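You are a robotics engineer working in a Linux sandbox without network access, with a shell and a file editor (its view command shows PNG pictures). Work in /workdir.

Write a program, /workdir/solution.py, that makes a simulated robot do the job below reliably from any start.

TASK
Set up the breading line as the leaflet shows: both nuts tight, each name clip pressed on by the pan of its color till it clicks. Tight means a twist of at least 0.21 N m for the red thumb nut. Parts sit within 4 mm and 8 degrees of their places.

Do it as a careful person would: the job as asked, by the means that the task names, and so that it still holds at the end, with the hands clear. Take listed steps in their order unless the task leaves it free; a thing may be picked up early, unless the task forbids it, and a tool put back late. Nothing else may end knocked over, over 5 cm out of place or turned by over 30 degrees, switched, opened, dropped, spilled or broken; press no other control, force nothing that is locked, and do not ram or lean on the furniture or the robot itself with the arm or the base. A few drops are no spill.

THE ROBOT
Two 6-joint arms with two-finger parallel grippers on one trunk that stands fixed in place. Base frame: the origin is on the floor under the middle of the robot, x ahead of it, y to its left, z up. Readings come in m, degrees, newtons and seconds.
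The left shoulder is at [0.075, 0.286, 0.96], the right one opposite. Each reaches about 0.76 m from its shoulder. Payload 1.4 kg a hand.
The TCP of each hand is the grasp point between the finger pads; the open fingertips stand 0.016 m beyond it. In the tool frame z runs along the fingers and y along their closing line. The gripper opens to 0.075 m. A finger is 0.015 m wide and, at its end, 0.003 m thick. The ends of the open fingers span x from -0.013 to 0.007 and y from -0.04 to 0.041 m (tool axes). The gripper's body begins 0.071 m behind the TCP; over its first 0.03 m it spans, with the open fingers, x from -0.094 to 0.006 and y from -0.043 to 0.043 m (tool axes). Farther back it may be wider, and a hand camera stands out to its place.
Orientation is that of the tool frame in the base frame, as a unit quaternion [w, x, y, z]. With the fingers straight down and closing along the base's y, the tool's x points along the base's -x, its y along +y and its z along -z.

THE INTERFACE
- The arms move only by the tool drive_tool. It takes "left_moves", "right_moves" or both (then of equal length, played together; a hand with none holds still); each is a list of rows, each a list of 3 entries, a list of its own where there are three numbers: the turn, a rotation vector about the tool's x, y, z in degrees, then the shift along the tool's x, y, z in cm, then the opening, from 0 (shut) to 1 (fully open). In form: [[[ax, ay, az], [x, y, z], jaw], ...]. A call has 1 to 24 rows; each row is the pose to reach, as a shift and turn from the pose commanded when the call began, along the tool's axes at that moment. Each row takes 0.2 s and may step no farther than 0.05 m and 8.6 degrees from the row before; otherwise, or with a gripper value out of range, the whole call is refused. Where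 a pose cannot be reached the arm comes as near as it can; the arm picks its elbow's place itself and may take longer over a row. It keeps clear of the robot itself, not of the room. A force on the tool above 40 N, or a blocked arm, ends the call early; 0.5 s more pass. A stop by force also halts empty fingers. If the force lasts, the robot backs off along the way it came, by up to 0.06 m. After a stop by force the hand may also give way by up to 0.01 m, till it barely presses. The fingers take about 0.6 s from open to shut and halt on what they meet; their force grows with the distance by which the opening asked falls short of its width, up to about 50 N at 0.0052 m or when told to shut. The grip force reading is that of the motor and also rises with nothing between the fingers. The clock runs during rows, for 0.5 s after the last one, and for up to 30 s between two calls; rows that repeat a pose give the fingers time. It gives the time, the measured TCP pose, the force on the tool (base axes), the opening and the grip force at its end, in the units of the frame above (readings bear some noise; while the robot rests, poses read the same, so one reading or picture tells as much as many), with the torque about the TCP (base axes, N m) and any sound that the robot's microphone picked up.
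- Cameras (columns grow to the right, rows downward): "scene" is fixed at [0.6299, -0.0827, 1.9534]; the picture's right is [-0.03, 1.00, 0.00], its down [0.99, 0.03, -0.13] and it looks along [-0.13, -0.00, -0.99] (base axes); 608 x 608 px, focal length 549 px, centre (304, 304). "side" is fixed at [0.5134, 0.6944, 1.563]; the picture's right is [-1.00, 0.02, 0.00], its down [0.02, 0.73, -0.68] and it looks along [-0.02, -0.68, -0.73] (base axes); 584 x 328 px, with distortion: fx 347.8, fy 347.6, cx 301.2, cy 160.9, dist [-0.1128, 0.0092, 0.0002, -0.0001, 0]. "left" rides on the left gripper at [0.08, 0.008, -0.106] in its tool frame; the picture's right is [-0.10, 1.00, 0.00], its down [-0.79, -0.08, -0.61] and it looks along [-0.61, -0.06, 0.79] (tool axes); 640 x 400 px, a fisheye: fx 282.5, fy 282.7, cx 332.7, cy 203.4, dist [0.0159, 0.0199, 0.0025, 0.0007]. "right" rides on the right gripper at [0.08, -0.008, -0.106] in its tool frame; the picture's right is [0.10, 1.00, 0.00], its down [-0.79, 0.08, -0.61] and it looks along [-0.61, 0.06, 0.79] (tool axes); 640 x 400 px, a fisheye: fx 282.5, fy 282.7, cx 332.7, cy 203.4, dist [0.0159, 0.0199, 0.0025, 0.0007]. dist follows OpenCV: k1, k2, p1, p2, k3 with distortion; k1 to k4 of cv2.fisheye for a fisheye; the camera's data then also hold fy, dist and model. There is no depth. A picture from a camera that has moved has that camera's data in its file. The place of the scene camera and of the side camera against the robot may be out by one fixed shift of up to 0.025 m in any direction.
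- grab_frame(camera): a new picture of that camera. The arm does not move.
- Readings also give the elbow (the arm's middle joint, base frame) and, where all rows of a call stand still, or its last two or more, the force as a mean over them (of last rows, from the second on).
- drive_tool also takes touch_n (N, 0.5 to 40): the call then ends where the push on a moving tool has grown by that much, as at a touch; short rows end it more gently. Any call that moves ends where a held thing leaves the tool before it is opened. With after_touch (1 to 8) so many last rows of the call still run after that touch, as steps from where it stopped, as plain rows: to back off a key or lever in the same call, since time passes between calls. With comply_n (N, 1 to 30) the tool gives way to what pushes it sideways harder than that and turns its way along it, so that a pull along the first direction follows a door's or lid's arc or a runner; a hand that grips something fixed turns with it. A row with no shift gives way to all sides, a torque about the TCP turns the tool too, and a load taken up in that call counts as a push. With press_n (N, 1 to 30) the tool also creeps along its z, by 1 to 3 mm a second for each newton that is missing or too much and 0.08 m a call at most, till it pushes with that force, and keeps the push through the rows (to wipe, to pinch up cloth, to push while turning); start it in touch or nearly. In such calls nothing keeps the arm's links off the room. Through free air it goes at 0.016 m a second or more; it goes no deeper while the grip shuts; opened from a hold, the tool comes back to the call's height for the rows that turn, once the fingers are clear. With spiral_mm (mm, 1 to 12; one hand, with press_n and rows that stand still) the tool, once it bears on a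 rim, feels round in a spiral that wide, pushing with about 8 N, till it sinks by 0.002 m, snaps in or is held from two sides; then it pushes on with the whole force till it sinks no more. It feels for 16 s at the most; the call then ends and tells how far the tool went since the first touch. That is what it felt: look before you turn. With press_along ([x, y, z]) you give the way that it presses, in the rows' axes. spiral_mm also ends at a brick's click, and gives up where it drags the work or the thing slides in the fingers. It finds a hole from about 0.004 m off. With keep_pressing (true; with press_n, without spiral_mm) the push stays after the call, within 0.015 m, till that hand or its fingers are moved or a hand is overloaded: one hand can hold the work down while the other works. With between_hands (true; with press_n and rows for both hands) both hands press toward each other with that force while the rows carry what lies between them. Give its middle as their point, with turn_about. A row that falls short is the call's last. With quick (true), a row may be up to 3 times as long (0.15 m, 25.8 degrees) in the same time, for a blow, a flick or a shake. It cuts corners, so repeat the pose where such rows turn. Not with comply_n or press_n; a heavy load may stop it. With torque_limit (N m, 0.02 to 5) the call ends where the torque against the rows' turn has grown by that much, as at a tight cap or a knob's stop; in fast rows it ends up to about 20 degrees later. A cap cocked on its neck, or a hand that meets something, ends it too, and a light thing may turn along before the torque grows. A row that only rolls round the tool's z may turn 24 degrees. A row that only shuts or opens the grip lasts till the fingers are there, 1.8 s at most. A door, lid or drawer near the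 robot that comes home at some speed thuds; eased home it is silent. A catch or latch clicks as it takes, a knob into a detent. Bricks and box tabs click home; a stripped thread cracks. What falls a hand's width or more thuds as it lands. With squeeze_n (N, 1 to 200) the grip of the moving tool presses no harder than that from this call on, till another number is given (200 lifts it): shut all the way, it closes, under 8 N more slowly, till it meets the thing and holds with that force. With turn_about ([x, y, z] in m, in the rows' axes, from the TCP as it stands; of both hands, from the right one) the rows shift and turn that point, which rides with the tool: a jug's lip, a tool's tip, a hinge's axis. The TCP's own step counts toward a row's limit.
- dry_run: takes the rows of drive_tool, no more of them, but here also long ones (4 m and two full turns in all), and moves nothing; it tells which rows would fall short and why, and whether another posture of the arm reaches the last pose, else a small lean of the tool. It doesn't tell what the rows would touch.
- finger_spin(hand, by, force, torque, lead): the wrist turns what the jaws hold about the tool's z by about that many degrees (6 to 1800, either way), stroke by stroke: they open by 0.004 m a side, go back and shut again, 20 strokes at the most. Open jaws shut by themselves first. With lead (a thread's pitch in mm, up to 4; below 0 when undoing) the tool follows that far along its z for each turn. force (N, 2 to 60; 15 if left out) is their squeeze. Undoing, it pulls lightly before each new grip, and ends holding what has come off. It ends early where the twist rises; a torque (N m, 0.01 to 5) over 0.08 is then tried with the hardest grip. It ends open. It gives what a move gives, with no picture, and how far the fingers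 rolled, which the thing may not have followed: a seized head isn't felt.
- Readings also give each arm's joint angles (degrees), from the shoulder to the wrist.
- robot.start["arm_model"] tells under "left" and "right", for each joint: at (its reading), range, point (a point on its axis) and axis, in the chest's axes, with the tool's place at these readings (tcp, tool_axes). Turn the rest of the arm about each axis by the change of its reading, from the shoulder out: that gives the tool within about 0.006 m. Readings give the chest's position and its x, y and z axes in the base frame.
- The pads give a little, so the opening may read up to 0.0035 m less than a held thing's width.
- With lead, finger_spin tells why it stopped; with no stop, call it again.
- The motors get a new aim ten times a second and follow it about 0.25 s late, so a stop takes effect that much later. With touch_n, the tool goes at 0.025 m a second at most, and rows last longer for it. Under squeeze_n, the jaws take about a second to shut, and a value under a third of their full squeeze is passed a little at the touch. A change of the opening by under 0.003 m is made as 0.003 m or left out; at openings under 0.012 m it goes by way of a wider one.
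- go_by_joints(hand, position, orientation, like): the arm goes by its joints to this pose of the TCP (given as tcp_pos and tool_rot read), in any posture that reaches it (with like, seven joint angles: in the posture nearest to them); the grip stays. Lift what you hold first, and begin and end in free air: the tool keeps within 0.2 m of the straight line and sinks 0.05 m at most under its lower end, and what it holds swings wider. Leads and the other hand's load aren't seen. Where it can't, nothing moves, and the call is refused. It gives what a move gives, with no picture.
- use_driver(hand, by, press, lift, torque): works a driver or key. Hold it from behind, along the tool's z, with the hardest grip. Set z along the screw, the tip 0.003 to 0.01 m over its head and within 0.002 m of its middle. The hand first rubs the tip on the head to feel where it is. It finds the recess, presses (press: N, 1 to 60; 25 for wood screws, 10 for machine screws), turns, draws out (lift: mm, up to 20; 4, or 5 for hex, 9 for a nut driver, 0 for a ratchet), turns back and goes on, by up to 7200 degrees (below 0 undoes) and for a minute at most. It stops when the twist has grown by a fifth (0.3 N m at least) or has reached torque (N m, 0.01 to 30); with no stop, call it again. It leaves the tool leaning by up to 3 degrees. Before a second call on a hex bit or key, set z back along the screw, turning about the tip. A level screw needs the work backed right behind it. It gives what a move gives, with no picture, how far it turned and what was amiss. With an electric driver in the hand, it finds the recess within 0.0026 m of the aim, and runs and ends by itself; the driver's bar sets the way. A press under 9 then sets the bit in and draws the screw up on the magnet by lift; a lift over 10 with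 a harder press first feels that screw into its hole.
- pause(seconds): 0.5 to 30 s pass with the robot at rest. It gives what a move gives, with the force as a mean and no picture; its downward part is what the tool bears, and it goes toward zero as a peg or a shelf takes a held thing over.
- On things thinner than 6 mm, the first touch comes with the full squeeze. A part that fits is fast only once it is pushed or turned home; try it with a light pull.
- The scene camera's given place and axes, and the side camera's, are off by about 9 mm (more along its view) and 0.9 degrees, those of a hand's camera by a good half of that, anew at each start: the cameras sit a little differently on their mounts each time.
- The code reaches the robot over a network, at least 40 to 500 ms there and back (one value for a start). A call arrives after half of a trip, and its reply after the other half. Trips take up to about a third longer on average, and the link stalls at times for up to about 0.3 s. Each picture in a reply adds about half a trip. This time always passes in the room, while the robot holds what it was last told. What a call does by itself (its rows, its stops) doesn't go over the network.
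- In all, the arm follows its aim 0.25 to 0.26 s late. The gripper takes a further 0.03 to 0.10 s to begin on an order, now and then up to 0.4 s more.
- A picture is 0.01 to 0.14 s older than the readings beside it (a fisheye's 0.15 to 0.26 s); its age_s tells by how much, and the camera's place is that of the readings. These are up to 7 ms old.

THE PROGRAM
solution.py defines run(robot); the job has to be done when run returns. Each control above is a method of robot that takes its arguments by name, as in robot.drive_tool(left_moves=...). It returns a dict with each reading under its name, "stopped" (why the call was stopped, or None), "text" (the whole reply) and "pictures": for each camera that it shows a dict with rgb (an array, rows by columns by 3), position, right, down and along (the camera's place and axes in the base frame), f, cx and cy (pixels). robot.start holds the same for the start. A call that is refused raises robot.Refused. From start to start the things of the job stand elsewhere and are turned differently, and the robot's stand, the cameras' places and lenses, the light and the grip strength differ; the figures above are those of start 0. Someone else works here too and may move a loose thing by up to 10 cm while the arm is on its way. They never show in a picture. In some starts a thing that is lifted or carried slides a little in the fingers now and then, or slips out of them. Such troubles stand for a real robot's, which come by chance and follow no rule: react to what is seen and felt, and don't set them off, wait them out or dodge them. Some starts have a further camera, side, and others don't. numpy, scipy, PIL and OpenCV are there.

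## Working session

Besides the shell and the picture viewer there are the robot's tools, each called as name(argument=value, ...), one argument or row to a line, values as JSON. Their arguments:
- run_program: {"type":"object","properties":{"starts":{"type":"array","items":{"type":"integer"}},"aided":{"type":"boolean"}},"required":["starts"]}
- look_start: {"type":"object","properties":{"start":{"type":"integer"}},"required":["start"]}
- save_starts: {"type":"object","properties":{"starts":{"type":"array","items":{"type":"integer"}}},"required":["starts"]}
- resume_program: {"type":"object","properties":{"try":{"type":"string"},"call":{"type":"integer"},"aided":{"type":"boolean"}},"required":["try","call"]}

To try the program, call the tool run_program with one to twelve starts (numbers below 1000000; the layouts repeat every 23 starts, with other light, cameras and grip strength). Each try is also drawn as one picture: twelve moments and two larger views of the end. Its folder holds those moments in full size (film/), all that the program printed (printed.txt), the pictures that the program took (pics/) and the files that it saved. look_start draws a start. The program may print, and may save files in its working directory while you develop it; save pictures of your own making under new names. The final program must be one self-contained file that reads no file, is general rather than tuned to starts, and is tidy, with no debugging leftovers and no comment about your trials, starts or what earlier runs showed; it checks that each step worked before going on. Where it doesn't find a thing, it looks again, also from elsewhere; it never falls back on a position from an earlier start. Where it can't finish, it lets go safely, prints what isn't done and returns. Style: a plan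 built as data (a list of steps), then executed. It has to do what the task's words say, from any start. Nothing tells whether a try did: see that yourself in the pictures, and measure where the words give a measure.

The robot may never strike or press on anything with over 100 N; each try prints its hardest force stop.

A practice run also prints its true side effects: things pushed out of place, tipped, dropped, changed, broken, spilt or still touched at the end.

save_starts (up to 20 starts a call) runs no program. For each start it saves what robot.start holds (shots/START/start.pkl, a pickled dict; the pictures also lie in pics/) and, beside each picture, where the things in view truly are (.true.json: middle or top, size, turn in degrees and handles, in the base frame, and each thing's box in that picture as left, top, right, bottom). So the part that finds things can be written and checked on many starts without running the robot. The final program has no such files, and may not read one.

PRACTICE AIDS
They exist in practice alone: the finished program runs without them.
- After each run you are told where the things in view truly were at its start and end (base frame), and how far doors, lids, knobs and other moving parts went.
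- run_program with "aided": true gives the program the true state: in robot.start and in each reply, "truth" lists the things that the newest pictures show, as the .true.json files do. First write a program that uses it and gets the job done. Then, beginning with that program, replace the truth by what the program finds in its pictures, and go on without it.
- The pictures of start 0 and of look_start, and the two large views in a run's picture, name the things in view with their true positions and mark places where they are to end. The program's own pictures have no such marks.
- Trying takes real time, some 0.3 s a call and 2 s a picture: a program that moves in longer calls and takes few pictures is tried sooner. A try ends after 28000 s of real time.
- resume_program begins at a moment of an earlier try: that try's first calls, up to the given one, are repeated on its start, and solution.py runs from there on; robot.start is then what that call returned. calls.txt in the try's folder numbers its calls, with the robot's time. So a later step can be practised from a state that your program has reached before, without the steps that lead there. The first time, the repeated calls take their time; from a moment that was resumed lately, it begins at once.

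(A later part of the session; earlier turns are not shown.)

```bash
cd /workdir && cat src/m_plan.py
```

```text
# ---------------------------------------------------------------- the plan

class Seat:
    """Where one of some alike parts belongs, in mm from the frame's foot.
    entry: how far over its place the part meets its seat. releases: how far over it the part may be let go.
    play: how far aside it still goes in. doubt: how well pictures show it there, along the frame's axes.
    leans: by how many degrees it may be tipped as it goes on.
    thread: how far over its place it comes to rest before it is screwed down."""

    def __init__(self, names, place, entry, releases, play=3, doubt=(3, 3, 10), leans=(0,), room=RELEASE_ROOM,
                 thread=0):
        self.names, self.pose, self.entry, self.thread = names, pose(np.multiply(place, MM)), entry * MM, thread * MM
        self.kind, self.room = next(kind for name, kind, _ in PARTS if name in names), room
        self.play, self.doubt, self.snug = play * MM, np.multiply(doubt, MM), play < 3
        self.drifts = self.kind in (SIFTER, DRAINER, BRIDGE)
        self.settling = spread(2, 2, 1.5, 2.5) if self.snug or self.kind is CUP else spread(2, 0.1, 0.2, 2.5)
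        self.tolerance = spread(*((0.9, 1.5) if self.snug else (1.5, 2.5)), 2, 0.6 if self.kind is GUARD else 1.5)
        ways = [(raised(self.pose, height * MM) @ pose(rotation=rot_x(lean)),
                 (lean / 7) ** 2 + (height - releases[0]) / 5) for height in releases for lean in leans]
        self.goals, self.prices = map(np.array, zip(*ways))
        self.steepness = (np.maximum(self.kind.pitches - 28 - max(leans) / 2.5, 0) / 6) ** 2


def wake(world):
    """Has each arm learn where its camera and its hand truly are, and finds the parts."""
    for arm in world.arms:
        side = SIDE[arm.hand]
        arm.resync()
        arm.swing(arm.joints_for(hand_pose((0.45, 0.32 * side, 1.12), -5 * side, 72))[0])
        arm.mount, _ = arm.find_mount()
        arm.swing(PARKED)
    world.survey()
    for arm in world.arms:
        side = SIDE[arm.hand]
        for x, y, z, heading, pitch in ((0.38, 0.3, 0.99, 0, 0), (0.42, 0.1, 0.96, -80, 10)):
            arm.swing(arm.joints_for(hand_pose((x, y * side, z), heading * side, pitch))[0])
            world.look(arm, world.frame)
        arm.swing(PARKED)
    return True


def look_down_on(world, point, height, target, along=0):
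    """Takes the handier camera to a height over a point, and looks for a part, as nearly along a heading as it can."""
    ways = list(itertools.product((0, 10, 20, 35), (0.02, 0.05, 0.08, 0.12, 0.17, 0.24, 0.33), range(-100, 101, 20)))
    views = np.array([hand_pose(point + rot_z(heading) @ (-back, 0, height), heading, pitch)
                      for pitch, back, heading in ways])
    pitch, back, heading = np.transpose(ways)
    costs = pitch / 3 + ((back - 0.055) / 0.045) ** 2 + 12 * np.sin((heading - along) * DEG) ** 2
    way = best_way(world, (costs + tool_costs(world.arms, world.terrain(), views, FULL_OPENING))[..., None])
    if np.isinf(way.cost):
        raise Trouble("neither hand gets near enough for a look")
    park(world, [arm for arm in world.arms if arm is not way.arm])
    way.arm.jaw = FULL_OPENING
    travel(world, way.arm, views[way.grasp])
    return world.look(way.arm, target)


def check_guard(world):
    """Looks across the guard from close by, to tell which way it faces and where along its length it lies."""
    guard = world.parts["guard"]
    fit = look_down_on(world, guard.pose[:3, 3], 0.17, guard, yaw_of(guard.pose) + 90)
    fit.blank_others(guard)
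    starts = [at @ pose(EX * shift * MM)
              for at in (guard.pose, GUARD.turned_round(guard.pose)) for shift in range(-105, 106, 15)]
    guard.adopt(max((guard.refitted(fit, start) for start in starts), key=lambda trial: trial.matched))
    guard.confirm(in_view=True, least=FAIRLY_SEEN)
    return True


def hunt(world, part):
    """Looks for a lost part from ever more sides, till a new picture bears out the pose that was found for it."""
    scene = world.scene_fit()
    clues = [Clues(scene, part)]
    likely = world.chart(scene.view).candidates(part.kind, part.colour, world.things(part))
    places = [(part.lost_at, width) for width in (0.02, 0.035, 0.06) * 4]
    places += [(at, 0.015) for at, score in likely if score > 0.1]
    part.lay(part.pose, world.frame)
    for aside in (0, 0.08, -0.08, 0.04, -0.04):
        fit = look_down_on(world, np.r_[part.pose[:2, 3] + (0, aside), TABLE], 0.22, world.frame)
        clues.append(Clues(fit, part))
        trial = part.refitted(fit, part.pose)
        if part.askew or trial.seen <= IN_VIEW or trial.agreement < WELL_SEEN:
            part.lay(likeliest_pose(world.terrain(part), part, clues, places), world.frame)
            if trial.seen <= IN_VIEW or trial.agreement < 0.5 or not part.kind.alike(part.pose, trial.pose):
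                continue
        part.lay(trial.pose, world.frame)
        part.lost_at = None
        return
    raise Trouble(f"the {part.name} is nowhere to be seen")


def check_faint(world):
    """Looks from close by for the parts that the scene camera hardly showed."""
    for part in world.loose():
        if part.mark < PLAIN:
            part.lost_at = part.pose
            hunt(world, part)
    return True


def put_back(world, arm):
    """Stands the part in hand at its refuge if it has one, or else on a free spot nearby."""
    part = arm.load
    spots, _, costs = free_spots(world, part, None)
    costs += np.minimum(reach_cost(arm, spots[:, None] @ part.kind.turns @ inverse(part.in_hand)).min(1), 100)
    best = costs.argsort()[:30]
    refuges = [] if part.refuge is None else [part.refuge]
    set_down(world, arm, np.array([*refuges, *spots[best]]), np.r_[[0] * len(refuges), costs[best]])


def withdraw(world):
    """Puts down what is held and takes the hands away. What has left the fingers counts as lost."""
    for arm in world.arms:
        if arm.load and arm.opening > 0.001:
            try:
                put_back(world, arm)
            except Trouble as trouble:
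                print(trouble)
        arm.bias, arm.band = DROOP, FRICTION
        if part := arm.load:
            arm.load = part.holder = part.carrier = None
            part.pose = part.lost_at = arm.tool @ part.in_hand
        if np.abs(arm.joints - PARKED).max() > 10:
            arm.relax()
            if arm.opening > 0.001:
                arm.grip(max(arm.jaw, arm.opening + 0.008))
            rise(world, arm, 0.02)
    park(world, world.arms)


def recover(world):
    """Takes the hands away, finds everything anew, and stands up what has fallen anywhere but into its seat."""
    withdraw(world)
    lost = [part for part in world.parts.values() if part.askew or part.lost_at is not None]
    for part in lost:
        part.lost_at = part.pose if part.lost_at is None else part.lost_at
        part.pose, part.carrier = flat_pose(*part.pose[:2, 3], yaw_of(part.pose)), None
    world.survey_again()
    for part in lost:
        hunt(world, part)
        for seat in SEATS:
            if part.name in seat.names and not seat.snug and sits(world, part, seat):
                part.seat, part.carrier, part.askew = seat, "frame", False
        if part.askew and not set_aside(world, part):
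            raise Trouble(f"the {part.name} lies where it cannot be taken")
        park(world, world.arms)


def move(world, part, way, seat=None):
    """Takes a part to its seat, or to the way's spot. A grasp that has gone wrong is less liked from then on."""
    part.refuge = way.spot if part.askew else part.pose
    try:
        pick(world, part, way)
        if way.spot is None:
            insert(world, way.arm, seat)
        else:
            set_down(world, way.arm, way.spot[None], np.zeros(1))
            part.moves += 1
    except Trouble:
        part.mishaps[way.arm.hand] += part.kind.kinship(way.grasp)
        raise


def set_aside(world, part, tow=None):
    """Stands a part on a free spot, out of the way of a tow if there is one. Tells whether it could."""
    frame = tow.frames[-1] if tow else world.frame.pose
    seats = [seat_costs(world, seat, frame) for seat in SEATS if part.name in seat.names]
    way = way_by_spot(world, part, pick_costs(world, part), np.min(seats, 0), tow)
    if np.isfinite(way.cost):
        move(world, part, way)
    return np.isfinite(way.cost)


def bring_frame(world):
    """Takes one step toward having the frame within easy reach. Tells whether it is there."""
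    fixed = []
    while tow := choose_tow(world, fixed):
        if not tow.blockers:
            tow_frame(world, tow)
            return False
        stuck = next((part for part in tow.blockers if not set_aside(world, part, tow)), None)
        if not stuck:
            return False
        fixed.append(stuck)
    return True


def sits(world, part, seat, within=0.004):
    miss = misfit(world, part, seat)
    miss[2] -= 0 if part.tight else np.clip(miss[2], 0, seat.thread)
    return not part.missing and length(miss[:2]) < within and abs(miss[2]) < 0.004 and length(miss[3:]) < 6 * DEG


def make_room(world, part, gain):
    """Sets aside a neighbour without which a part is easier to take by some gain. Tells whether it did."""
    def trouble(without):
        return -np.log(np.exp(-pick_costs(world, part, world.terrain(without))).sum() + 1e-20)

    before, part.hemmed = trouble(None), True
    gains = {other: before - trouble(other) - other.moves for other in world.loose()
             if other is not part and length(other.pose[:2, 3] - part.pose[:2, 3]) < 0.22}
    return any(set_aside(world, other) for other in sorted(gains, key=gains.get)[::-1] if gains[other] > gain)


def fit_parts(world, seats):
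    """Takes one step toward having a part on each of the seats. Tells whether they all have one."""
    empty = [seat for seat in seats if not any(part.seat is seat for part in world.parts.values())]
    if any(seat.kind is GUARD for seat in empty):
        check_guard(world)
    options = [(way_to_seat(world, world.parts[name], seat), world.parts[name], seat)
               for seat in empty for name in seat.names if not world.parts[name].seat]
    if not options:
        return True
    way, part, seat = min(options, key=lambda option: option[0].cost + hindrance(world, option[2], empty))
    if way.cost > 3 * HANDLING_COST and make_room(world, part, 2 * HANDLING_COST * np.isfinite(way.cost)):
        return False
    if not np.isfinite(way.cost):
        draw_nearer(world, part)
        part.lost_at = part.pose
        raise Trouble(f"the {part.name} was out of reach")
    move(world, part, way, seat)
    popped = part.kind is CLIP and not clicked(way.arm)
    if part.seat and (popped or not sits(world, part, seat, 0.009 if seat.drifts else 0.004)):
        part.seat = None
        raise Trouble(f"the {part.name} does not sit right")
    if part.seat and seat.drifts and not sits(world, part, seat, min(2.6 + 0.3 * part.touch_ups, 4) * MM):
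        part.seat, part.touch_ups = None, part.touch_ups + 1
        part.mishaps[way.arm.hand] += part.kind.kinship(way.grasp) / 3
    return False


def tighten_nuts(world):
    """Takes one step toward having both nuts tight. Tells whether they are."""
    slack = [part for part in world.seated() if part.kind is NUT and not part.tight]
    if slack:
        screw_down(world, slack[0])
    return not slack


def inspect(world):
    """Looks over the line from above, and takes the hands away. A part that has left its seat is fitted anew."""
    doubtful = [part for part in world.seated() if part.kind not in (GUARD, NUT)]
    for x in (-0.09, 0.13, 0.02):
        if doubtful:
            look_down_on(world, apply(world.frame.pose, (x, 0, 0)), 0.17, world.frame)
            doubtful = [part for part in doubtful if part.seen < IN_VIEW or not sits(world, part, part.seat)]
    for part in doubtful:
        part.seat = part.seat if part.seen < IN_VIEW else None
    park(world, world.arms)
    return all(part.seat for part in doubtful)


NUTS, BRIDGES = ("nut 1", "nut 2"), ("bridge 1", "bridge 2")
PREPARATION = [
    ("find the parts", wake),
    ("look again for faint parts", check_faint),
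    ("see which way the splash guard faces", check_guard),
    ("bring the frame within reach", bring_frame),
]
PLAN = PREPARATION + [
    ("set the splash guard on its studs", fit_parts,
     [Seat(["guard"], (0, STUD_Y, DECK), 18, [8], 2, (4, 1.5, 4), range(-24, 25, 4), 0.018)]),
    ("set the thumb nuts on the studs", fit_parts,
     [Seat(NUTS, (x, STUD_Y, 64), 12, [6], 1.3, (1, 1, 0.7), thread=7) for x in (-STUD_X, STUD_X)]),
    ("tighten the thumb nuts", tighten_nuts),
    ("hang the pans in the frame", fit_parts,
     [Seat([name], (x, 0, 11), 47, [11, 17, 23])
      for name, x in zip(("white pan", "yellow pan", "orange pan"), WINDOWS)]),
    ("lay the grids in their pans", fit_parts,
     [Seat([name], (x, 0, 15), 45, [1, 8, 15, 22]) for name, x in zip(("sifting grid", "draining grid"), WINDOWS)]),
    ("set the drip bridges over the joints", fit_parts,
     [Seat(BRIDGES, (x, 0, 50), 10, [1]) for x in (-52.5, 52.5)]),
    ("press the name clips on", fit_parts,
     [Seat([name], (x, RIB_Y, DECK), 5.5, [1], 1.3, (1.2, 1.2, 1))
      for name, x in zip(("starch clip", "egg clip", "crumbs clip"), WINDOWS)]),
    ("stand the fork cup in its hole", fit_parts, [Seat(["cup"], (*CUP_HOLE, FLOOR), 53, [2, 12, 22])]),
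    ("check the whole line", inspect),
]
SEATS = tuple(seat for _, _, *lists in PLAN for seats in lists for seat in seats)
MOST_ROUNDS, MOST_TROUBLES = 60, 12


def carry_out(world, number):
    """Repeats a step of the plan till it reports its end, and recovers from troubles on the way.
    An earlier step of the assembly that has come undone goes first."""
    troubles = 0
    for _ in range(MOST_ROUNDS):
        try:
            if world.troubled and world.surveyed:
                recover(world)
            world.troubled = False
            if all(step(world, *arguments) for _, step, *arguments in PLAN[min(number, len(PREPARATION)):number + 1]):
                return True
        except (Trouble, world.robot.Refused, np.linalg.LinAlgError) as trouble:
            print(f"Trouble in '{PLAN[number][0]}': {trouble}")
            troubles, world.troubled = troubles + 1, True
        if troubles == MOST_TROUBLES:
            break
    return False


def give_up(world, number):
    """Lets go safely, and tells which steps are not done."""
    for _ in range(3 * world.surveyed):
        try:
            withdraw(world)
            break
        except (Trouble, world.robot.Refused) as trouble:
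            print(f"Trouble in letting go: {trouble}")
    print("Not done:", "; ".join(title for title, *_ in PLAN[number:]))


def run(robot):
    """Carries out the plan, step by step."""
    world = World(robot)
    for number in range(len(PLAN)):
        if not carry_out(world, number):
            return give_up(world, number)
    print("The breading line is set up.")
```

```bash
cd /workdir && cat src/g_parts.py src/j_terrain.py src/j_u_lost.py
```

```text
# ---------------------------------------------------------------- the parts (mm, from the middle of the foot)

DECK, FLOOR = 58, 5
WINDOWS = (-105, 0, 105)
STUD_X, STUD_Y, STUD_TOP = 110, 98, 76
RIB_Y, RIB_TOP = -98, 63.5
CUP_HOLE = (187.5, 30)


def frame_shape():
    deck = (DECK - 2.6, DECK)
    cuts = [-165] + [x + side * 45.6 for x in WINDOWS for side in (-1, 1)] + [220]
    boxes = [(-165, 220, -115, -73.5, *deck), (-165, 220, 73.5, 118, *deck), (-165, 220, -115, 118, 2.3, FLOOR)]
    boxes += [(x0, x1, -74, 74, *deck) for x0, x1 in zip(cuts[::2], cuts[1::2])]
    boxes += [(x, x + 2.7, -115, 118, 3, DECK - 1) for x in (-165, 217.3)]
    boxes += [(x - 15, x + 15, RIB_Y - 3.75, RIB_Y + 3.75, DECK - 1, RIB_TOP) for x in WINDOWS]
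    studs = [(x, STUD_Y, 3.7, DECK, STUD_TOP) for x in (-STUD_X, STUD_X)]
    return Shape(boxes, studs, [ring(*CUP_HOLE, DECK, 21)], spacing=4)


def guard_shape():
    holes = [ring(x, 0, 5, 4.8, 12) for x in (-STUD_X, STUD_X)]
    return Shape([(-140, 140, -15.5, 19.5, 0, 5), (-85, 85, 4.3, 8.3, 1, 75)], lines=holes, spacing=3)


def pan_shape():
    rims = [[(x * 50.5, y * 78, z) for x, y in ((-1, -1), (1, -1), (1, 1), (-1, 1), (-1, -1))] for z in (48, 50)]
    blocks = [(-38.5, 38.5, -66, 66, 0, 2)]
    for side in (-1, 1):
        for inner, outer, z in ((0, 8, (48, 50)), (-1, 1, (25, 48)), (-5, -3.5, (0, 25))):
            blocks += [(*sorted((side * (42.5 + inner), side * (42.5 + outer))), -70 - outer, 70 + outer, *z),
                       (-42.5 - outer, 42.5 + outer, *sorted((side * (70 + inner), side * (70 + outer))), *z)]
    return Shape(lines=rims + rounded(42.5, 70, 50, 8) + rounded(39.2, 66.6, 0, 8), blocks=blocks, spacing=3)


def grid_shape(bars, half):
    boxes = [(x - half, x + half, -60, 60, 7.7, 10) for x in np.linspace(half - 33, 33 - half, bars)]
    for side in (-1, 1):
        boxes += [(-32.6, 32.6, *sorted((side * 50.4, side * 54)), 0.7, 7.8),
                  (-2, 2, *sorted((side * 36, side * 57.5)), 8, 42)]
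    return Shape(boxes, spacing=3)


def bridge_shape():
    return Shape([(-16.5, 16.5, -60, 60, 10.5, 13.5), (-16.5, -14, -60, 60, 0, 12.5),
                  (14, 16.5, -60, 60, 0, 12.5), (-2, 2, -20, 20, 12.5, 30)])


def leaflet_shape():
    sheet = [[(x * 210, y * 134, y * 265) for x, y in ((-1, 0), (1, 0), (1, 1), (-1, 1), (-1, 0))]]
    return Shape(lines=sheet, blocks=[(-210, 210, 27 * k + 27, 195, 0, 53 * k + 53) for k in range(5)], spacing=6)


PINCH = pose((0, 0, -0.009))
PITCHES = (-25, -12, 0, 10, 20, 28, 35, 41, 46, 50, 54, 59, 65, 72)
# Fingers that shut askew on a part turn it their way; that takes one which is out of square reach.
TWISTS = (0, -15, 15, -30, 30)


def hand_pose(point, heading, pitch):
    """The tool's pose when its fingertips pinch at a point, close level and lean toward a heading."""
    return pose(point, rot_z(heading) @ rot_y(-pitch) @ FINGERS_DOWN) @ PINCH


class Kind:
    """What alike parts share.
    face: the rectangle (x0, x1, y0, y1) and the height that show from above.
    period: the turn in degrees that leaves the part the same, 0 for a round one.
    holds: where the fingers may pinch it (x, y, z), the heading along its faces there, its width, a cost.
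    wobble: by how many degrees it may sit askew between the pads."""

    def __init__(self, shape, face, period, holds, squeeze=200, wobble=1.5):
        self.shape, self.period, self.squeeze, self.wobble = shape, period, squeeze, wobble
        self.outline, self.face_height = np.reshape(face[:4], (2, 2)) * MM, face[4] * MM
        self.footprint = np.array(list(itertools.product(*np.linspace(*self.outline.T, 13).T, [0])))
        self.turns = np.array([pose(rotation=rot_z(angle)) for angle in range(0, 360, period or 15)])
        ways = [([hand_pose(np.multiply(point, MM), heading + flip + twist, pitch) for twist in TWISTS],
                 width * MM, cost + (pitch / 40) ** 2 + max(0, pitch - 50) / 4)
                for *point, heading, width, cost in holds for flip in (0, 180) for pitch in PITCHES]
        self.approaches, self.widths, self.costs = map(np.array, zip(*ways))
        self.grasps, self.pitches = self.approaches[:, 0], np.resize(PITCHES, len(ways))
        turned = (self.turns[:, None] @ self.grasps).reshape(len(self.turns), -1, 16)
        self.twins = np.array([length(rows[:, None] - turned[0]).argmin(1) for rows in turned])

    def turned_round(self, at):
        """The pose at which the part has the same outline, but faces the other way."""
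        middle = pose((*self.outline.mean(1), 0))
        return at @ middle @ pose(rotation=rot_z(180)) @ inverse(middle)

    def alike(self, at, other):
        """Whether the part lies much the same at two poses."""
        apart = placed(at @ self.turns, self.shape.points) - apply(other, self.shape.points)
        return length(apart).mean(-1).min() < 0.008

    def kinship(self, grasp):
        """From 0 to 1, how much each grasp is like this one."""
        apart = self.grasps - self.grasps[grasp]
        return np.exp(-(length(apart[:, :3, 3]) / 0.04) ** 2 - (apart[:, :3, :3] ** 2).sum((1, 2)))

    def any_turn(self, costs):
        """Costs by grasp, where each of the turns that leave the part the same will do."""
        return costs[..., self.twins].min(-2)


FRAME = Kind(frame_shape(), (-165, 220, -115, 120, DECK), 360,
             [(x, y, DECK - 2, 90, 14, abs(x - 27) / 50) for x in (-52.5, 52.5) for y in (-52, -35, 35, 52)]
             + [(x, y, DECK - 2, 0, width, 0.5)
                for x in (-80, -20, 22, 80, 128) for y, width in ((-94.25, 41.5), (95.75, 44.5))])
GUARD = Kind(guard_shape(), (-140, 140, -15.5, 19.5, 5), 360,
             [(x, 6.25, 62, 0, 3.5, abs(x) / 60) for x in range(-60, 61, 20)], wobble=0.7)
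NUT = Kind(Shape(posts=[(0, 0, 13.8, 4.7, 16), (0, 0, 9.4, 0, 4.7)], lines=[ring(0, 0, 16, 4.4, 12)]),
           (-14, 14, -14, 14, 14), 0, [(0, 0, 11.5, heading, 28, 0) for heading in range(0, 180, 15)])
PAN = Kind(pan_shape(), (-50.5, 50.5, -78, 78, 50), 180,
           [(x, y, 48, 90, 8, abs(y) / 50) for x in (-46.5, 46.5) for y in (-48, -24, 0, 24, 48)]
           + [(x, y, 48, 0, 8, 0.8 + abs(x) / 50) for x in (-22, 0, 22) for y in (-74, 74)], wobble=3)
TABS = [(0, y, 34, heading, width, cost) for y in (-46, 46) for heading, width, cost in ((90, 4, 0), (0, 21.5, 1))]
SIFTER = Kind(grid_shape(9, 2.5), (-33, 33, -60, 60, 10), 180, TABS)
DRAINER = Kind(grid_shape(5, 1.6), (-33, 33, -60, 60, 10), 180, TABS)
BRIDGE = Kind(bridge_shape(), (-16.5, 16.5, -60, 60, 12), 180, [(0, 0, 25, 90, 4, 0), (0, 0, 25, 0, 40, 1.5)])
CLIP = Kind(Shape([(-26, 26, -10, 10, 0, 14)]), (-26, 26, -10, 10, 12), 180,
            [(0, 0, 11.5, 0, 20, 0), (0, 0, 11.5, 90, 52, 4)])
CUP = Kind(Shape(posts=[(0, 0, 19.5, 0, 85)], lines=[ring(0, 0, 85, 17.5)], spacing=3), (-20, 20, -20, 20, 85), 0,
           [(0, 0, 70, heading, 39, 0) for heading in range(0, 180, 15)], 25)
LEAFLET = leaflet_shape()

# Colours against the table's, as logarithms: brightness, red over green, green over blue.
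STEEL, WHITE, YELLOW, ORANGE = (0.55, 0, 0), (0.7, 0.02, 0.04), (0.3, 0.18, 0.9), (0.3, 0.5, 0.4)
RED, GREEN, BLUE, PURPLE = (0.05, 0.72, 0.08), (0.14, -0.4, 0.35), (-0.13, -0.33, -0.37), (-0.07, 0.2, -0.3)

PARTS = [("frame", FRAME, STEEL), ("white pan", PAN, WHITE), ("yellow pan", PAN, YELLOW),
         ("orange pan", PAN, ORANGE), ("guard", GUARD, STEEL), ("sifting grid", SIFTER, BLUE),
         ("draining grid", DRAINER, PURPLE), ("bridge 1", BRIDGE, GREEN), ("bridge 2", BRIDGE, GREEN),
         ("nut 1", NUT, RED), ("nut 2", NUT, RED), ("egg clip", CLIP, YELLOW), ("crumbs clip", CLIP, ORANGE),
         ("starch clip", CLIP, WHITE), ("cup", CUP, STEEL)]


# ---------------------------------------------------------------- keeping the hand clear

MARGINS = (1, 2, 3, 5, 7, 10, 14, 20)
TERRAIN_ORIGIN, TERRAIN_SIZE, HEIGHT_STEP = np.array([-0.1, -0.95]), (1200, 1900), 0.1 * MM


def cells_of(points):
    cells = ((points[..., :2] - TERRAIN_ORIGIN) / MM + 0.5).astype(np.int32)
    return cells.clip(0, np.subtract(TERRAIN_SIZE, 1))


def paint(image, points, value):
    """Fills the convex hull of points on a map with cells of 1 mm."""
    return cv2.fillConvexPoly(image, cv2.convexHull(cells_of(points)[:, ::-1].astype(np.int32)), value)


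class Terrain:
    """The height of what stands on the table, grown sideways by each of the margins."""

    def __init__(self, things):
        tops = []
        for shape, at in things:
            solids = [list(itertools.product(*box)) for box in np.stack([shape.low, shape.high], -1)]
            solids += [np.vstack([ring(x, y, z, radius) for z in ends]) for x, y, radius, *ends in shape.posts]
            tops += [apply(at, corners) for corners in solids]
        heights = np.zeros(TERRAIN_SIZE, np.uint16)
        for corners in sorted(tops, key=lambda corners: corners[:, 2].max()):
            paint(heights, corners, round((corners[:, 2].max() - TABLE) / HEIGHT_STEP))
        self.layers = np.empty((len(MARGINS), *TERRAIN_SIZE), np.uint16)
        for layer, step in zip(self.layers, np.diff((0, *MARGINS))):
            layer[:] = heights = cv2.dilate(heights, cv2.getStructuringElement(cv2.MORPH_ELLIPSE, (2 * step + 1,) * 2))

    def headroom(self, poses, cloud, extra=0):
        """For each pose, how high a cloud stays over the terrain, with its margins so many levels wider."""
        points, levels = placed(poses, cloud[0]), cloud[1]
        cells = cells_of(points)
        ground = self.layers[np.minimum(levels + extra, len(MARGINS) - 1), cells[..., 0], cells[..., 1]]
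        return (points[..., 2] - TABLE - ground * HEIGHT_STEP - levels * MM).min(-1)


SIGHT_LINE = np.linspace((0.018, 0, -0.017), (0.068, 0, -0.089), 25), np.zeros(25, int)


@functools.cache
def hand_cloud(opening_mm):
    """Points on the gripper and its camera, with the level of margin that each needs."""
    pieces = [*gripper_pieces(opening_mm * MM), *(np.array(list(itertools.product(*box))) * MM for box in CAMERA)]
    points = np.vstack([fill(corners, count) for corners, count in zip(pieces, (6, 4, 4, 3) * 2 + (7, 4, 3, 4))])
    points = points[np.unique((points / 0.003).round(), axis=0, return_index=True)[1]]
    return points, np.digitize(-points[:, 2], np.array([0, 15, 35, 55]) * MM)


# ---------------------------------------------------------------- a part that may lie any way up

BLURS = (9, 6, 4, 2.5, 1.5)
RESTING_FACES = [rot_x(90), rot_x(-90), rot_y(90), rot_y(-90), rot_x(180)]


class Clues:
    """What a picture tells of a lost part: edges and patches of its colour that no other part accounts for."""

    def __init__(self, fit, part):
        view, self.into_camera = fit.view, inverse(fit.camera)
        colour = (likeness(Chart(view, fit.camera).against_table(view.smooth), part.colour) - 0.5) * view.usable
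        for other in fit.bodies:
            if other.seen and length(np.subtract(other.colour, part.colour)) < 0.2:
                pixels = view.project(apply(self.into_camera @ other.pose, other.shape.points))
                cv2.fillConvexPoly(colour, cv2.convexHull(pixels.round().astype(np.int32)), 0)
        fit.blank_others(part)
        slope = np.stack(np.gradient(np.sqrt(view.smooth + 20), axis=(1, 0)), -1) @ (1, 1j)
        edges = (slope ** 2).sum(-1) / ((np.abs(slope) ** 2).sum(-1) + 0.25 ** 2) * view.usable
        self.view, self.scale = view, view.focal[0] * MM / length((self.into_camera @ part.lost_at)[:3, 3])
        self.maps = {blur: (gaussian_filter(edges, blur * self.scale) * np.hypot(blur * self.scale, 1),
                            gaussian_filter(colour, blur * self.scale / 2)) for blur in BLURS}

    def scores(self, poses, points, steps, blur):
        """How well the edge samples of the part suit the picture, blurred by so many mm, at each of the poses."""
        def read(image, pixels):
            column, row = np.moveaxis((pixels + 0.5).astype(int).clip(0, np.subtract(image.shape[::-1], 1)), -1, 0)
            return image[row, column]

        inner = 0.8 * points + 0.2 * points.mean(0)
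        pixels, onward, inside = (self.view.project(placed(self.into_camera @ poses, cloud))
                                  for cloud in (points, points + unit(steps) * MM, inner))
        along = (onward - pixels) @ (1, 1j)
        edges, colour = self.maps[blur]
        across = -(read(edges, pixels) * along.conj() ** 2).real / (np.abs(along) + 1e-9) / self.scale
        return (across + 0.6 * read(colour, inside)).mean(-1)


def likeliest_pose(terrain, part, clues, places):
    """The pose of a lost part that best suits the clues, at rest on the terrain near one of some poses."""
    random, shape = np.random.default_rng(len(clues)), part.shape
    pick = random.permutation(len(shape.points))[:90]
    points, steps, middle = shape.points[pick], shape.steps[pick], shape.bounds.mean(0)
    cloud = shape.points[::1 + len(shape.points) // 150]
    cloud = cloud, np.zeros(len(cloud), int)

    def posed(middles, rotations):
        poses = np.tile(np.eye(4), (len(middles), 1, 1))
        poses[:, :3, :3], poses[:, :3, 3] = rotations, middles - rotations @ middle
        return poses

    def turns(vectors):
        return Rotation.from_rotvec(vectors).as_matrix()

    def scores(poses, blur):
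        afloat = np.minimum(np.abs(terrain.headroom(poses, cloud)) / 0.015, 1)
        return np.mean([view.scores(poses, points, steps, blur) for view in clues], 0) - 0.1 * afloat

    found, count = [], 4000
    for place, width in places:
        tips = turns(random.normal(0, 22 * DEG, (count, 3)) * (1, 1, 0) * (random.random((count, 1)) < 0.7))
        tips[:count // 8] = np.resize(RESTING_FACES, (count // 8, 3, 3))
        yaws = yaw_of(place) * DEG + random.normal(0, random.choice((0.15, 5), count))
        poses = posed(place[:3, 3] + random.normal(0, width, (count, 3)), turns(np.outer(yaws, EZ)) @ tips)
        poses[:, 2, 3] -= terrain.headroom(poses, cloud)
        found.append(poses[np.argsort(-scores(poses, BLURS[0]))[:12]])
    best = np.vstack([[part.pose], *found])
    for blur in np.repeat(BLURS, 3):
        draws = random.normal(0, 0.7 * blur * MM, (len(best), 4000 // len(best), 6))
        draws[:, 0] = 0
        starts, flat = best.repeat(draws.shape[1], 0), draws.reshape(-1, 6)
        poses = posed(placed(starts, middle[None])[:, 0] + flat[:, :3],
                      turns(flat[:, 3:] / length(points - middle).mean()) @ starts[:, :3, :3])
        marks = scores(poses, blur).reshape(len(best), -1)
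        best = poses.reshape(len(best), -1, 4, 4)[np.arange(len(best)), marks.argmax(1)]
        best = best[np.argsort(-marks.max(1))[:int(0.8 * len(best)) + 1]]
    return best[0]
```

```bash
cd /workdir && cat src/i_world.py src/h_find.py
```

```text
# ---------------------------------------------------------------- what is where

SURVEYED = spread(3, 0.3, 0.2, 2)
RESTING = spread(0.25, 0.05, 0.03, 0.12)
SLIPPING = spread(0.1, 0.4, 0.3, 0.2)
SEEN, FAIRLY_SEEN, WELL_SEEN, IN_VIEW = 0.3, 0.43, 0.55, 12
FAINT, PLAIN = 0.35, 0.5


class Part(Body):
    """One part of the line: where it is, which hand or seat holds it, and what has gone wrong with it so far."""

    def __init__(self, name, kind, colour):
        super().__init__(name, kind.shape, None, SURVEYED)
        self.kind, self.colour = kind, colour
        self.holder = self.in_hand = self.seat = self.refuge = self.lost_at = None
        self.askew = self.hemmed = False
        self.mark, self.moves, self.touch_ups = 1.0, 0, 0
        self.tight, self.stalls, self.twists, self.slips = False, 0, [], []
        self.mishaps = {hand: np.zeros(len(kind.grasps)) for hand in SIDE}
        if kind is not FRAME:
            self.cov[6:, 6:] = np.diag((0.5 * MM / np.abs(kind.shape.bounds).max(0)) ** 2)

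    def loosen(self, slide, pivot):
        """Sets the doubt about a held part to how far it may have slid and pivoted between the pads."""
        tool = self.pose @ inverse(self.in_hand)
        lever = self.pose[:3, 3] - (tool @ inverse(PINCH))[:3, 3]
        axes, wobble = tool[:3, :3].T, self.kind.wobble
        ways = np.block([[axes, 0 * axes], [np.cross(axes, lever), axes]])
        ways *= np.r_[np.array([slide, 0.4, slide]) * MM, np.array([wobble, pivot, wobble]) * DEG][:, None]
        self.doubt(ways.T @ ways)

    def refitted(self, fit, start):
        """A copy of the part, searched for by itself in the picture of a fit, far around a pose."""
        trial = copy.copy(self)
        trial.pose, trial.cov, trial.carrier = start, self.cov.copy(), None
        if self.holder:
            trial.loosen(4, 8)
        else:
            trial.doubt(spread(6, 3, 3, 6) if self.seat or self.askew else spread(8, 0.3, 0.2, 8))
        others = [body for body in fit.bodies if body is not self]
        Fit(fit.view, fit.camera, np.zeros((6, 6)), [trial], others).solve(NEAR)
        return trial

    def lay(self, at, frame):
        """Sets the pose of a part that was lost. One that is nearly upright on the open table is taken to be so."""
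        inside = outside(FRAME, apply(inverse(frame.pose), at[:3, 3])[:2]) < 0
        self.askew = inside or tilt_of(at) > 6 or at[2, 3] > TABLE + 0.006
        self.pose = at if self.askew else flat_pose(*at[:2, 3], yaw_of(at))
        self.doubt(spread(3, 3, 3, 3) if self.askew else SURVEYED)

    def may_be(self, at, mark):
        """Whether a find could be this part. The farther from its last place, the plainer it has to show."""
        return self.pose is None or mark > FAINT + length((at - self.pose)[:2, 3])

    def found_at(self, at, mark):
        """Takes in where the scene camera shows the part. That camera cannot tell which way the guard faces."""
        if self.kind is GUARD and self.pose is not None and at[:3, 0] @ self.pose[:3, 0] < 0:
            at = GUARD.turned_round(at)
        if self.pose is None or self.may_be(at, mark) and not self.kind.alike(at, self.pose):
            self.pose = at
        self.mark = mark
        self.doubt(SURVEYED)

    def adopt(self, trial):
        vars(self).update(vars(trial), carrier=self.carrier)

    @property
    def missing(self):
        """Whether the last picture had the part's place in view, and did not show it there."""
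        return self.seen > IN_VIEW and self.agreement < SEEN

    def confirm(self, in_view=False, least=SEEN):
        if self.agreement < least if self.seen > IN_VIEW else in_view:
            if not (self.holder or self.seat or self.kind is FRAME):
                self.lost_at = self.pose
            raise Trouble(f"the {self.name} is not where it was expected")


class World:
    """The parts' poses, kept up to date from the scene camera and the hands' cameras."""

    def __init__(self, robot):
        self.robot = robot
        self.parts = {name: Part(name, kind, colour) for name, kind, colour in PARTS}
        self.frame = self.parts["frame"]
        self.scene_camera = self.leaflet = self.table = None
        self.troubled = False
        self.arms = [Arm(robot, hand) for hand in SIDE]

    @property
    def surveyed(self):
        return self.table is not None

    def seated(self):
        return [part for part in self.parts.values() if part.seat]

    def loose(self):
        """The parts that stand on the table, but for the frame."""
        return [part for part in self.parts.values() if not part.carrier and part is not self.frame]

    def mounted(self):
        """The frame and the parts that ride on it."""
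        return [part for part in self.parts.values() if part not in self.loose()]

    def things(self, without=None):
        things = [(part.shape, part.pose) for part in self.parts.values() if part is not without and not part.holder]
        return things + [(LEAFLET, self.leaflet @ pose((0, -0.04, 0)))]

    def terrain(self, without=None):
        return Terrain(self.things(without))

    def floor_room(self, poses, part, frames=()):
        """How far a part at each of the poses would be from other things, and from the frame at further poses."""
        free = np.ones(TERRAIN_SIZE, np.uint8)
        for shape, at in self.things(without=part) + [(FRAME.shape, at) for at in frames]:
            paint(free, apply(at, shape.points), 0)
        cells = cells_of(placed(poses, part.kind.footprint))
        return cv2.distanceTransform(free, cv2.DIST_L2, 3)[cells[..., 0], cells[..., 1]].min(-1) * MM

    def overhang(self, poses, part):
        """How far a part at each of the poses would stand out beyond where the table is known to be."""
        points = placed(poses, part.kind.footprint)[..., :2]
        return np.maximum(self.table[0] - points, points - self.table[1]).max((-1, -2))

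    def outline_table(self):
        """The table is known to lie under the parts and between them."""
        points = np.vstack([apply(part.pose, part.kind.footprint) for part in self.parts.values() if part.mark > PLAIN])
        self.table = np.array([points.min(0), points.max(0)])[:, :2]

    def move_frame(self, to):
        shift = to @ inverse(self.frame.pose)
        for part in self.parts.values():
            if part is self.frame or part.carrier == "frame":
                part.pose = shift @ part.pose

    def scene_view(self):
        return View(self.robot.grab_frame(camera="scene")["pictures"]["scene"])

    def chart(self, view):
        return Chart(view, self.scene_camera, self.table[0, 0] - 0.015)

    def scene_fit(self):
        """The parts that are not lost, as a new picture of the scene camera shows them."""
        known = [copy.copy(part) for part in self.parts.values() if part.lost_at is None]
        return Fit(self.scene_view(), self.scene_camera, np.diag(spread(1, 1, 0.05, 0.05) ** 2), known).solve()

    def survey(self):
        """Finds all parts in the scene camera's picture, and by their sizes that camera's height."""
        view = self.scene_view()
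        self.frame.pose, _, camera = Chart(view, view.stated).find(FRAME, STEEL, [], spread(0, 20, 0, 0))
        chart = Chart(view, camera)
        self.leaflet = chart.find_leaflet(self.frame.pose).pose
        self.find_loose(chart)
        for part in self.parts.values():
            part.doubt(spread(8, 0.2, 0.1, 2))
        fit = Fit(view, camera, np.diag(spread(0, 6, 0.4, 0) ** 2), list(self.parts.values())).solve()
        self.scene_camera = fit.camera
        for part in self.parts.values():
            part.doubt(SURVEYED)
        self.frame.doubt(RESTING)
        self.outline_table()

    def find_loose(self, chart):
        """Finds the loose parts. Those of one kind are told apart by their colours and by where they last were."""
        def mismatch(part, at, mark):
            stayed = part.pose is not None and part.kind.alike(at, part.pose)
            tint = chart.tints_at(apply(raised(at, part.kind.face_height), part.kind.footprint)).mean(0)
            return (length((tint - part.colour)[1:]) ** 2 - 1 - stayed) * part.may_be(at, mark)

        others = [(LEAFLET, self.leaflet)] + [(part.shape, part.pose) for part in self.mounted()]
        for kind, parts in itertools.groupby(self.loose(), lambda part: part.kind):
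            parts, finds = list(parts), []
            for part in parts:
                finds.append(chart.find(kind, part.colour, others + [(kind.shape, at) for at, _ in finds])[:2])
            finds = min(itertools.permutations(finds), key=lambda order: sum(map(mismatch, parts, *zip(*order))))
            for part, (at, mark) in zip(parts, finds):
                part.found_at(at, mark)
            others += [(part.shape, part.pose) for part in parts]

    def survey_again(self):
        """Finds the frame and the loose parts anew, since any of them may have been moved."""
        view = self.scene_view()
        chart = self.chart(view)
        frame, *riders = (Body(part.name, part.shape, part.pose, RESTING, part.carrier) for part in self.mounted())
        frame.doubt(spread(8, 0.2, 0.1, 4))
        Fit(view, self.scene_camera, np.zeros((6, 6)), [frame, *riders]).solve(NEAR)
        self.move_frame(frame.pose if frame.agreement > SEEN else chart.find(FRAME, STEEL, [])[0])
        self.frame.doubt(SURVEYED)
        for part in self.parts.values():
            if part.carrier and not part.seat:
                part.doubt(spread(10, 0.3, 0.2, 5))
        self.find_loose(chart)

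    def check_name(self, clip, fit):
        """Tells a clip by its colour from close by, where its sides show and glare misleads less."""
        inside = np.vstack([0.8 * CLIP.footprint + EZ * height * MM for height in (3, 7, 11)])
        tints = Chart(fit.view, fit.camera).tints_at(apply(clip.pose, inside))
        other = max((part for part in self.parts.values() if part.kind is CLIP),
                    key=lambda part: 0.06 if part.colour == WHITE else likeness(tints, part.colour).mean())
        if other is not clip and not other.seat:
            (clip.name, clip.colour), (other.name, other.colour) = (other.name, other.colour), (clip.name, clip.colour)
            self.parts.update({clip.name: clip, other.name: other})
            raise Trouble(f"the {clip.name} had been taken for the {other.name}")

    def look(self, arm, target=None):
        """Updates the arm's true pose and the parts' from a picture of the hand's camera.
        With a target the fit always searches widely, and for that part once more if it is held or not well seen."""
        view = arm.picture()
        mask_gripper(view, arm.mount, arm.opening)
        camera, cov, _ = arm.camera_belief()
        bodies = [part for part in self.parts.values() if part.holder in (None, arm) and part.lost_at is None]
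        for part in bodies:
            part.cov[:6, :6] += np.diag((SLIPPING if part.holder else RESTING) ** 2)
            if part.holder:
                part.move_to(camera @ inverse(arm.mount) @ part.in_hand)
        fit = Fit(view, camera, cov, bodies)
        fit.state[:6] = gap(arm.tool @ arm.mount, camera)
        fit.solve(NEAR_AND_FAR, 1 if target else FAIRLY_SEEN)
        arm.learn_camera(fit.camera, fit.cov[:6, :6])
        if target and target is not self.frame and (target.holder or target.agreement < WELL_SEEN):
            trial = target.refitted(fit, target.pose)
            if trial.agreement > target.agreement + 0.7 / np.sqrt(trial.seen + 1) and trial.matched > target.matched:
                target.adopt(trial)
        if arm.load:
            arm.load.in_hand = inverse(arm.tool) @ arm.load.pose
        return fit


# ---------------------------------------------------------------- finding parts anywhere on the table

CELL = 0.003
GROUND = np.stack(np.meshgrid(np.arange(0.17, 0.95, CELL), np.arange(-0.8, 0.8, CELL), indexing="ij"), -1)


def outside(kind, points):
    """How far points, given in a part's own x and y, lie outside its outline."""
    if kind.period == 0:
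        return length(points) - kind.outline[0, 1]
    return np.maximum(kind.outline[:, 0] - points, points - kind.outline[:, 1]).max(-1)


def likeness(tints, colour):
    """From 0 to 1, how well tints agree with a colour."""
    brightness, chroma, wanted = tints[..., 0], tints[..., 1:], np.array(colour[1:])
    if length(wanted) < 0.1:
        return np.clip(brightness / (0.6 * colour[0]) - 0.3, 0, 1) * np.exp(-(length(chroma - wanted) / 0.16) ** 2)
    along = chroma @ unit(wanted)
    across = length(chroma - along[..., None] * unit(wanted))
    return np.clip(1.6 * along / length(wanted) - 0.2, 0, 1) * np.exp(-(across / (0.3 * along.clip(0.2))) ** 2)


def correlate(image, pattern):
    return cv2.filter2D(image.astype(np.float32), -1, pattern.astype(np.float32), borderType=cv2.BORDER_CONSTANT)


class Chart:
    """A picture redrawn as seen from above, to search for parts by their colour and outline.
    None is sought nearer to the robot than front."""

    def __init__(self, view, camera, front=0):
        self.view, self.camera, self.front = view, camera, front
        colours, shown = self.layer(TABLE)
        middle = shown & (np.abs(GROUND[..., 0] - 0.58) < 0.2) & (np.abs(GROUND[..., 1]) < 0.6)
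        self.table = np.median(colours[middle if middle.sum() > 500 else shown], 0)

    def layer(self, height):
        return self.view.from_above(self.camera, np.dstack([GROUND, np.full(GROUND.shape[:2], height)]))

    def against_table(self, colours):
        red, green, blue = np.moveaxis(np.log((colours.clip(0) + 4) / (self.table + 4)), -1, 0)
        return np.dstack([(red + green + blue) / 3, red - green, green - blue])

    def tints(self, height):
        colours, shown = self.layer(height)
        return self.against_table(colours) * shown[..., None]

    def tints_at(self, points):
        return self.against_table(self.view.from_above(self.camera, points[None])[0])[0]

    def covered(self, shape, at, height):
        """Which cells of the layer at this height a part covers in the picture."""
        eye, points = self.camera[:3, 3], apply(at, shape.points)
        spots = eye[:2] + (points[:, :2] - eye[:2]) * ((eye[2] - height) / (eye[2] - points[:, 2:]))
        cells = ((spots - GROUND[0, 0]) / CELL).round().astype(np.int32)[:, ::-1]
        return cv2.fillConvexPoly(np.zeros(GROUND.shape[:2], np.uint8), cv2.convexHull(cells), 1) > 0

    def colour_scores(self, kind, colour, tints, free, yaws):
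        """For each yaw and each cell, how well the colours there suit a part's outline.
        Glare on its label can take nearly all colour from a clip, so any clip's colour will do, or mere brightness."""
        inner = likeness(tints, colour) * free
        if kind is CLIP:
            inner = np.max([likeness(tints, YELLOW), likeness(tints, ORANGE), likeness(tints * EX, WHITE)], 0) * free
        strange = (1 - np.exp(-(length(tints * (0.3, 1, 1)) / 0.15) ** 2)) * free
        bands = [(inner, -1, 0, 1), (np.maximum(inner, 0.5 * strange), 0.003, 0.014, -1)]
        if kind is CUP:
            glint = tints[..., 0] * free
            bands = [(glint, -0.004, 0.001, 1), (glint, -0.012, -0.005, -0.5), (glint, 0.003, 0.008, -0.5),
                     (strange, -1, 0.02, -0.5)]
        half = int(length(np.abs(kind.outline).max(1)) / CELL) + 8
        cells = np.stack(np.mgrid[-half:half + 1, -half:half + 1], -1) * CELL
        scores = np.zeros((len(yaws), *inner.shape), np.float32)
        for score, yaw in zip(scores, yaws):
            beyond = outside(kind, cells @ rot_z(yaw)[:2, :2])
            for image, low, high, weight in bands:
                band = (beyond > low) & (beyond <= high)
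                score += correlate(image, band * (weight / band.sum()))
        return scores

    def edge_scores(self, kind, tints, free, yaws):
        """For each yaw and each cell, how well the edges there suit those of a part's top.
        Directions are squared as complex numbers, so that an edge counts whichever side of it is brighter."""
        shape, slope = kind.shape, np.dstack(np.gradient(tints[..., 0])) @ (1, 1j)
        edges = gaussian_filter(slope ** 2 / (np.abs(slope) ** 2 + 0.03 ** 2) * free, 1)
        top, half = np.abs(shape.points[:, 2] - kind.face_height) < 1e-4, int(length(shape.points).max() / CELL) + 1
        scores = np.zeros((len(yaws), *edges.shape), np.float32)
        for score, yaw in zip(scores, yaws):
            points, steps = (values[top] @ rot_z(yaw)[:2].T for values in (shape.points, shape.steps))
            pattern = np.zeros((2 * half + 1,) * 2, complex)
            np.add.at(pattern, tuple((points / CELL + half).round().astype(int).T), -(unit(steps) @ (1, 1j)) ** 2)
            score += (correlate(edges.real, pattern.real) + correlate(edges.imag, pattern.imag)) / top.sum()
        return scores

    def candidates(self, kind, colour, others, count=4):
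        """Likely poses of a part that stands on the table among others, the best first, each with its score."""
        height = TABLE + kind.face_height
        tints, yaws = self.tints(height), np.arange(0, max(kind.period, 1), {FRAME: 2, GUARD: 6}.get(kind, 12))
        free = ~np.any([self.covered(*other, height) for other in others] + [tints[..., 0] == 0], 0)
        scores = 0 if kind is FRAME else self.colour_scores(kind, colour, tints, free, yaws)
        scores += self.edge_scores(kind, tints, free, yaws) if kind in (FRAME, GUARD, CUP) else 0
        best, found = np.where(GROUND[..., 0] > self.front, scores.max(0), -9), []
        for _ in range(count):
            cell = np.unravel_index(best.argmax(), best.shape)
            found.append((flat_pose(*GROUND[cell], yaws[scores[:, cell[0], cell[1]].argmax()]), best[cell]))
            best[length(GROUND - GROUND[cell]) < 0.03] = -9
        return found

    def find(self, kind, colour, others, camera_doubt=np.zeros(6)):
        """The best fit of a part among its candidates: its pose, a mark of up to 1, and the camera's pose."""
        results, found = [], self.candidates(kind, colour, others)
        for at, score in found:
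            if score < found[0][1] - 0.3:
                break
            for start in [at, kind.turned_round(at)][:1 + (kind.period == 360)]:
                body = Body("part", kind.shape, start, spread(5, 0.3, 0.2, 5 * (kind.period > 0)))
                fit = Fit(self.view, self.camera, np.diag(camera_doubt ** 2), [body]).solve(NEAR)
                results.append((body.pose, 0.7 * body.agreement + 0.3 * score, fit.camera))
        return max(results, key=lambda result: result[1])

    def find_leaflet(self, frame):
        """The leaflet, which stands somewhere behind the frame, by its outline."""
        x, y = apply(frame, (*FRAME.outline.mean(1), 0))[:2]
        starts = itertools.product((0.19, 0.25), (-0.12, 0, 0.12), (-102, -90, -78))
        sheets = [Body("leaflet", LEAFLET, flat_pose(x + ahead, y + aside, yaw), spread(25, 1, 0.7, 4))
                  for ahead, aside, yaw in starts]
        return max(sheets, key=lambda sheet: Fit(self.view, self.camera, np.zeros((6, 6)), [sheet]).solve(NEAR).score)
```

```bash
cd /workdir && cat runs/057_start1013/printed.txt | head -30; echo ----; cat runs/057_start1014/printed.txt | head -30; echo ---; cat runs/057_start1021/printed.txt | head -20; ls runs | tail -30; cat dev/mk.py; cat dev/t_calls.py
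```

```text
Trouble in 'set the thumb nuts on the studs': the left arm was stopped: out of reach
the left arm was stopped: stopped in row 24 (left hand): the arm was blocked; the commanded pose is now the measured one
Trouble in 'set the thumb nuts on the studs': the nut 1 is nowhere to be seen
Trouble in 'set the thumb nuts on the studs': the nut 1 is nowhere to be seen
Trouble in 'set the thumb nuts on the studs': the nut 1 is nowhere to be seen
Trouble in 'set the thumb nuts on the studs': the nut 1 is nowhere to be seen
Trouble in 'set the thumb nuts on the studs': the nut 1 is nowhere to be seen
Trouble in 'set the thumb nuts on the studs': the nut 1 is nowhere to be seen
Trouble in 'set the thumb nuts on the studs': the nut 1 is nowhere to be seen
Trouble in 'set the thumb nuts on the studs': the nut 1 is nowhere to be seen
Trouble in 'set the thumb nuts on the studs': the nut 1 is nowhere to be seen
Trouble in 'set the thumb nuts on the studs': the nut 1 is nowhere to be seen
Trouble in 'set the thumb nuts on the studs': the nut 1 is nowhere to be seen
Not done: set the thumb nuts on the studs; tighten the thumb nuts; hang the pans in the frame; lay the grids in their pans; set the drip bridges over the joints; press the name clips on; stand the fork cup in its hole; check the whole line
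----
Trouble in 'bring the frame within reach': the right arm was stopped: stopped in row 8 (right hand): the held thing left the tool; the commanded pose is now the measured one
Trouble in 'bring the frame within reach': the guard lies where it cannot be taken
Trouble in 'bring the frame within reach': the guard lies where it cannot be taken
Trouble in 'bring the frame within reach': the guard lies where it cannot be taken
Trouble in 'bring the frame within reach': the guard lies where it cannot be taken
Trouble in 'bring the frame within reach': the guard lies where it cannot be taken
Trouble in 'bring the frame within reach': the guard lies where it cannot be taken
Trouble in 'bring the frame within reach': the guard lies where it cannot be taken
Trouble in 'bring the frame within reach': the guard lies where it cannot be taken
Trouble in 'bring the frame within reach': the guard lies where it cannot be taken
Trouble in 'bring the frame within reach': the guard is nowhere to be seen
Trouble in 'bring the frame within reach': the guard lies where it cannot be taken
Not done: bring the frame within reach; set the splash guard on its studs; set the thumb nuts on the studs; tighten the thumb nuts; hang the pans in the frame; lay the grids in their pans; set the drip bridges over the joints; press the name clips on; stand the fork cup in its hole; check the whole line
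---
Trouble in 'set the splash guard on its studs': the guard is not where it was expected
Trouble in 'set the splash guard on its studs': the guard is nowhere to be seen
Trouble in 'set the splash guard on its studs': the guard lies where it cannot be taken
Trouble in 'set the splash guard on its studs': the guard is nowhere to be seen
Trouble in 'set the splash guard on its studs': the guard is nowhere to be seen
Trouble in 'set the splash guard on its studs': the guard is nowhere to be seen
Trouble in 'set the splash guard on its studs': the guard is nowhere to be seen
Trouble in 'set the splash guard on its studs': the guard is nowhere to be seen
Trouble in 'set the splash guard on its studs': the guard is nowhere to be seen
Trouble in 'set the splash guard on its studs': the guard lies where it cannot be taken
Trouble in 'set the splash guard on its studs': the guard is nowhere to be seen
Trouble in 'set the splash guard on its studs': the guard is nowhere to be seen
Not done: set the splash guard on its studs; set the thumb nuts on the studs; tighten the thumb nuts; hang the pans in the frame; lay the grids in their pans; set the drip bridges over the joints; press the name clips on; stand the fork cup in its hole; check the whole line
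056_start347
056_start350
056_start351
056_start353
056_start354
056_start356
056_start357
056_start358
056_start360
056_start362
057_start1012
057_start1013
057_start1014
057_start1015
057_start1016
057_start1017
057_start1018
057_start1019
057_start1020
057_start1021
057_start1022
057_start1023
058_start1013
058_start1014
058_start1021
059_start1021
060_start1021
061_start1021
062_start1013
063_start1013
# usage: mk.py script [try mark]
import sys,glob,pickle,base64,zlib
src=''.join(open(f).read() for f in sorted(glob.glob('/workdir/src/*.py')))
extra=''
if len(sys.argv)>2:
    d=glob.glob(f'/workdir/runs/{sys.argv[2]}*')[0]; S,L=pickle.load(open(d+'/states.pkl','rb')); n,st=S[sys.argv[3]] if not sys.argv[3].isdigit() else [(l[0],l[3]) for l in L if l[0]==int(sys.argv[3])][0]
    extra=f"CALL0={n}\nRESUME={base64.b64encode(zlib.compress(st))!r}\n"; print('resume',d.split('/')[-1],'call',n)
open('/workdir/solution.py','w').write(src+'\n'+extra+open('/workdir/dev/wrap.py').read()+open(sys.argv[1]).read())
compile(open('/workdir/solution.py').read(),'s','exec')
exec(open('/workdir/dev/chain.py').read().split("RUNS=")[0])
r,s=sys.argv[1].split('_'); R=Run(f'{r}_start{s}'); a,b=int(sys.argv[2]),int(sys.argv[3]); h=sys.argv[4]; name=sys.argv[5] if len(sys.argv)>5 else None
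np.set_printoptions(suppress=True,precision=1,linewidth=220)
for n in range(a,b+1):
    k,args,d=R.log[n]
    if k=='grab_frame': print(n,'pic'); continue
    mv=args.get(h+'_moves'); T=[o for o in (d.get('truth') or []) if name and o['name']==tname(name)]
    print(n,k[:5],len(mv) if mv else '-','last',np.array(mv[-1][1])*10 if mv else '', 'tcp',np.array(d[h+'_tcp_pos'])*1000,'F',np.array(d[h+'_ft_force']),'q',np.delete(d[h+'_joint angles'],2),'o%.1f'%(d[h+'_opening']*1000),(d.get('stopped') or '')[:40],*['%s %.0f %.0f'%(np.array(o['centre'])*1000,o['yaw'],o['tilt']) for o in T])
```

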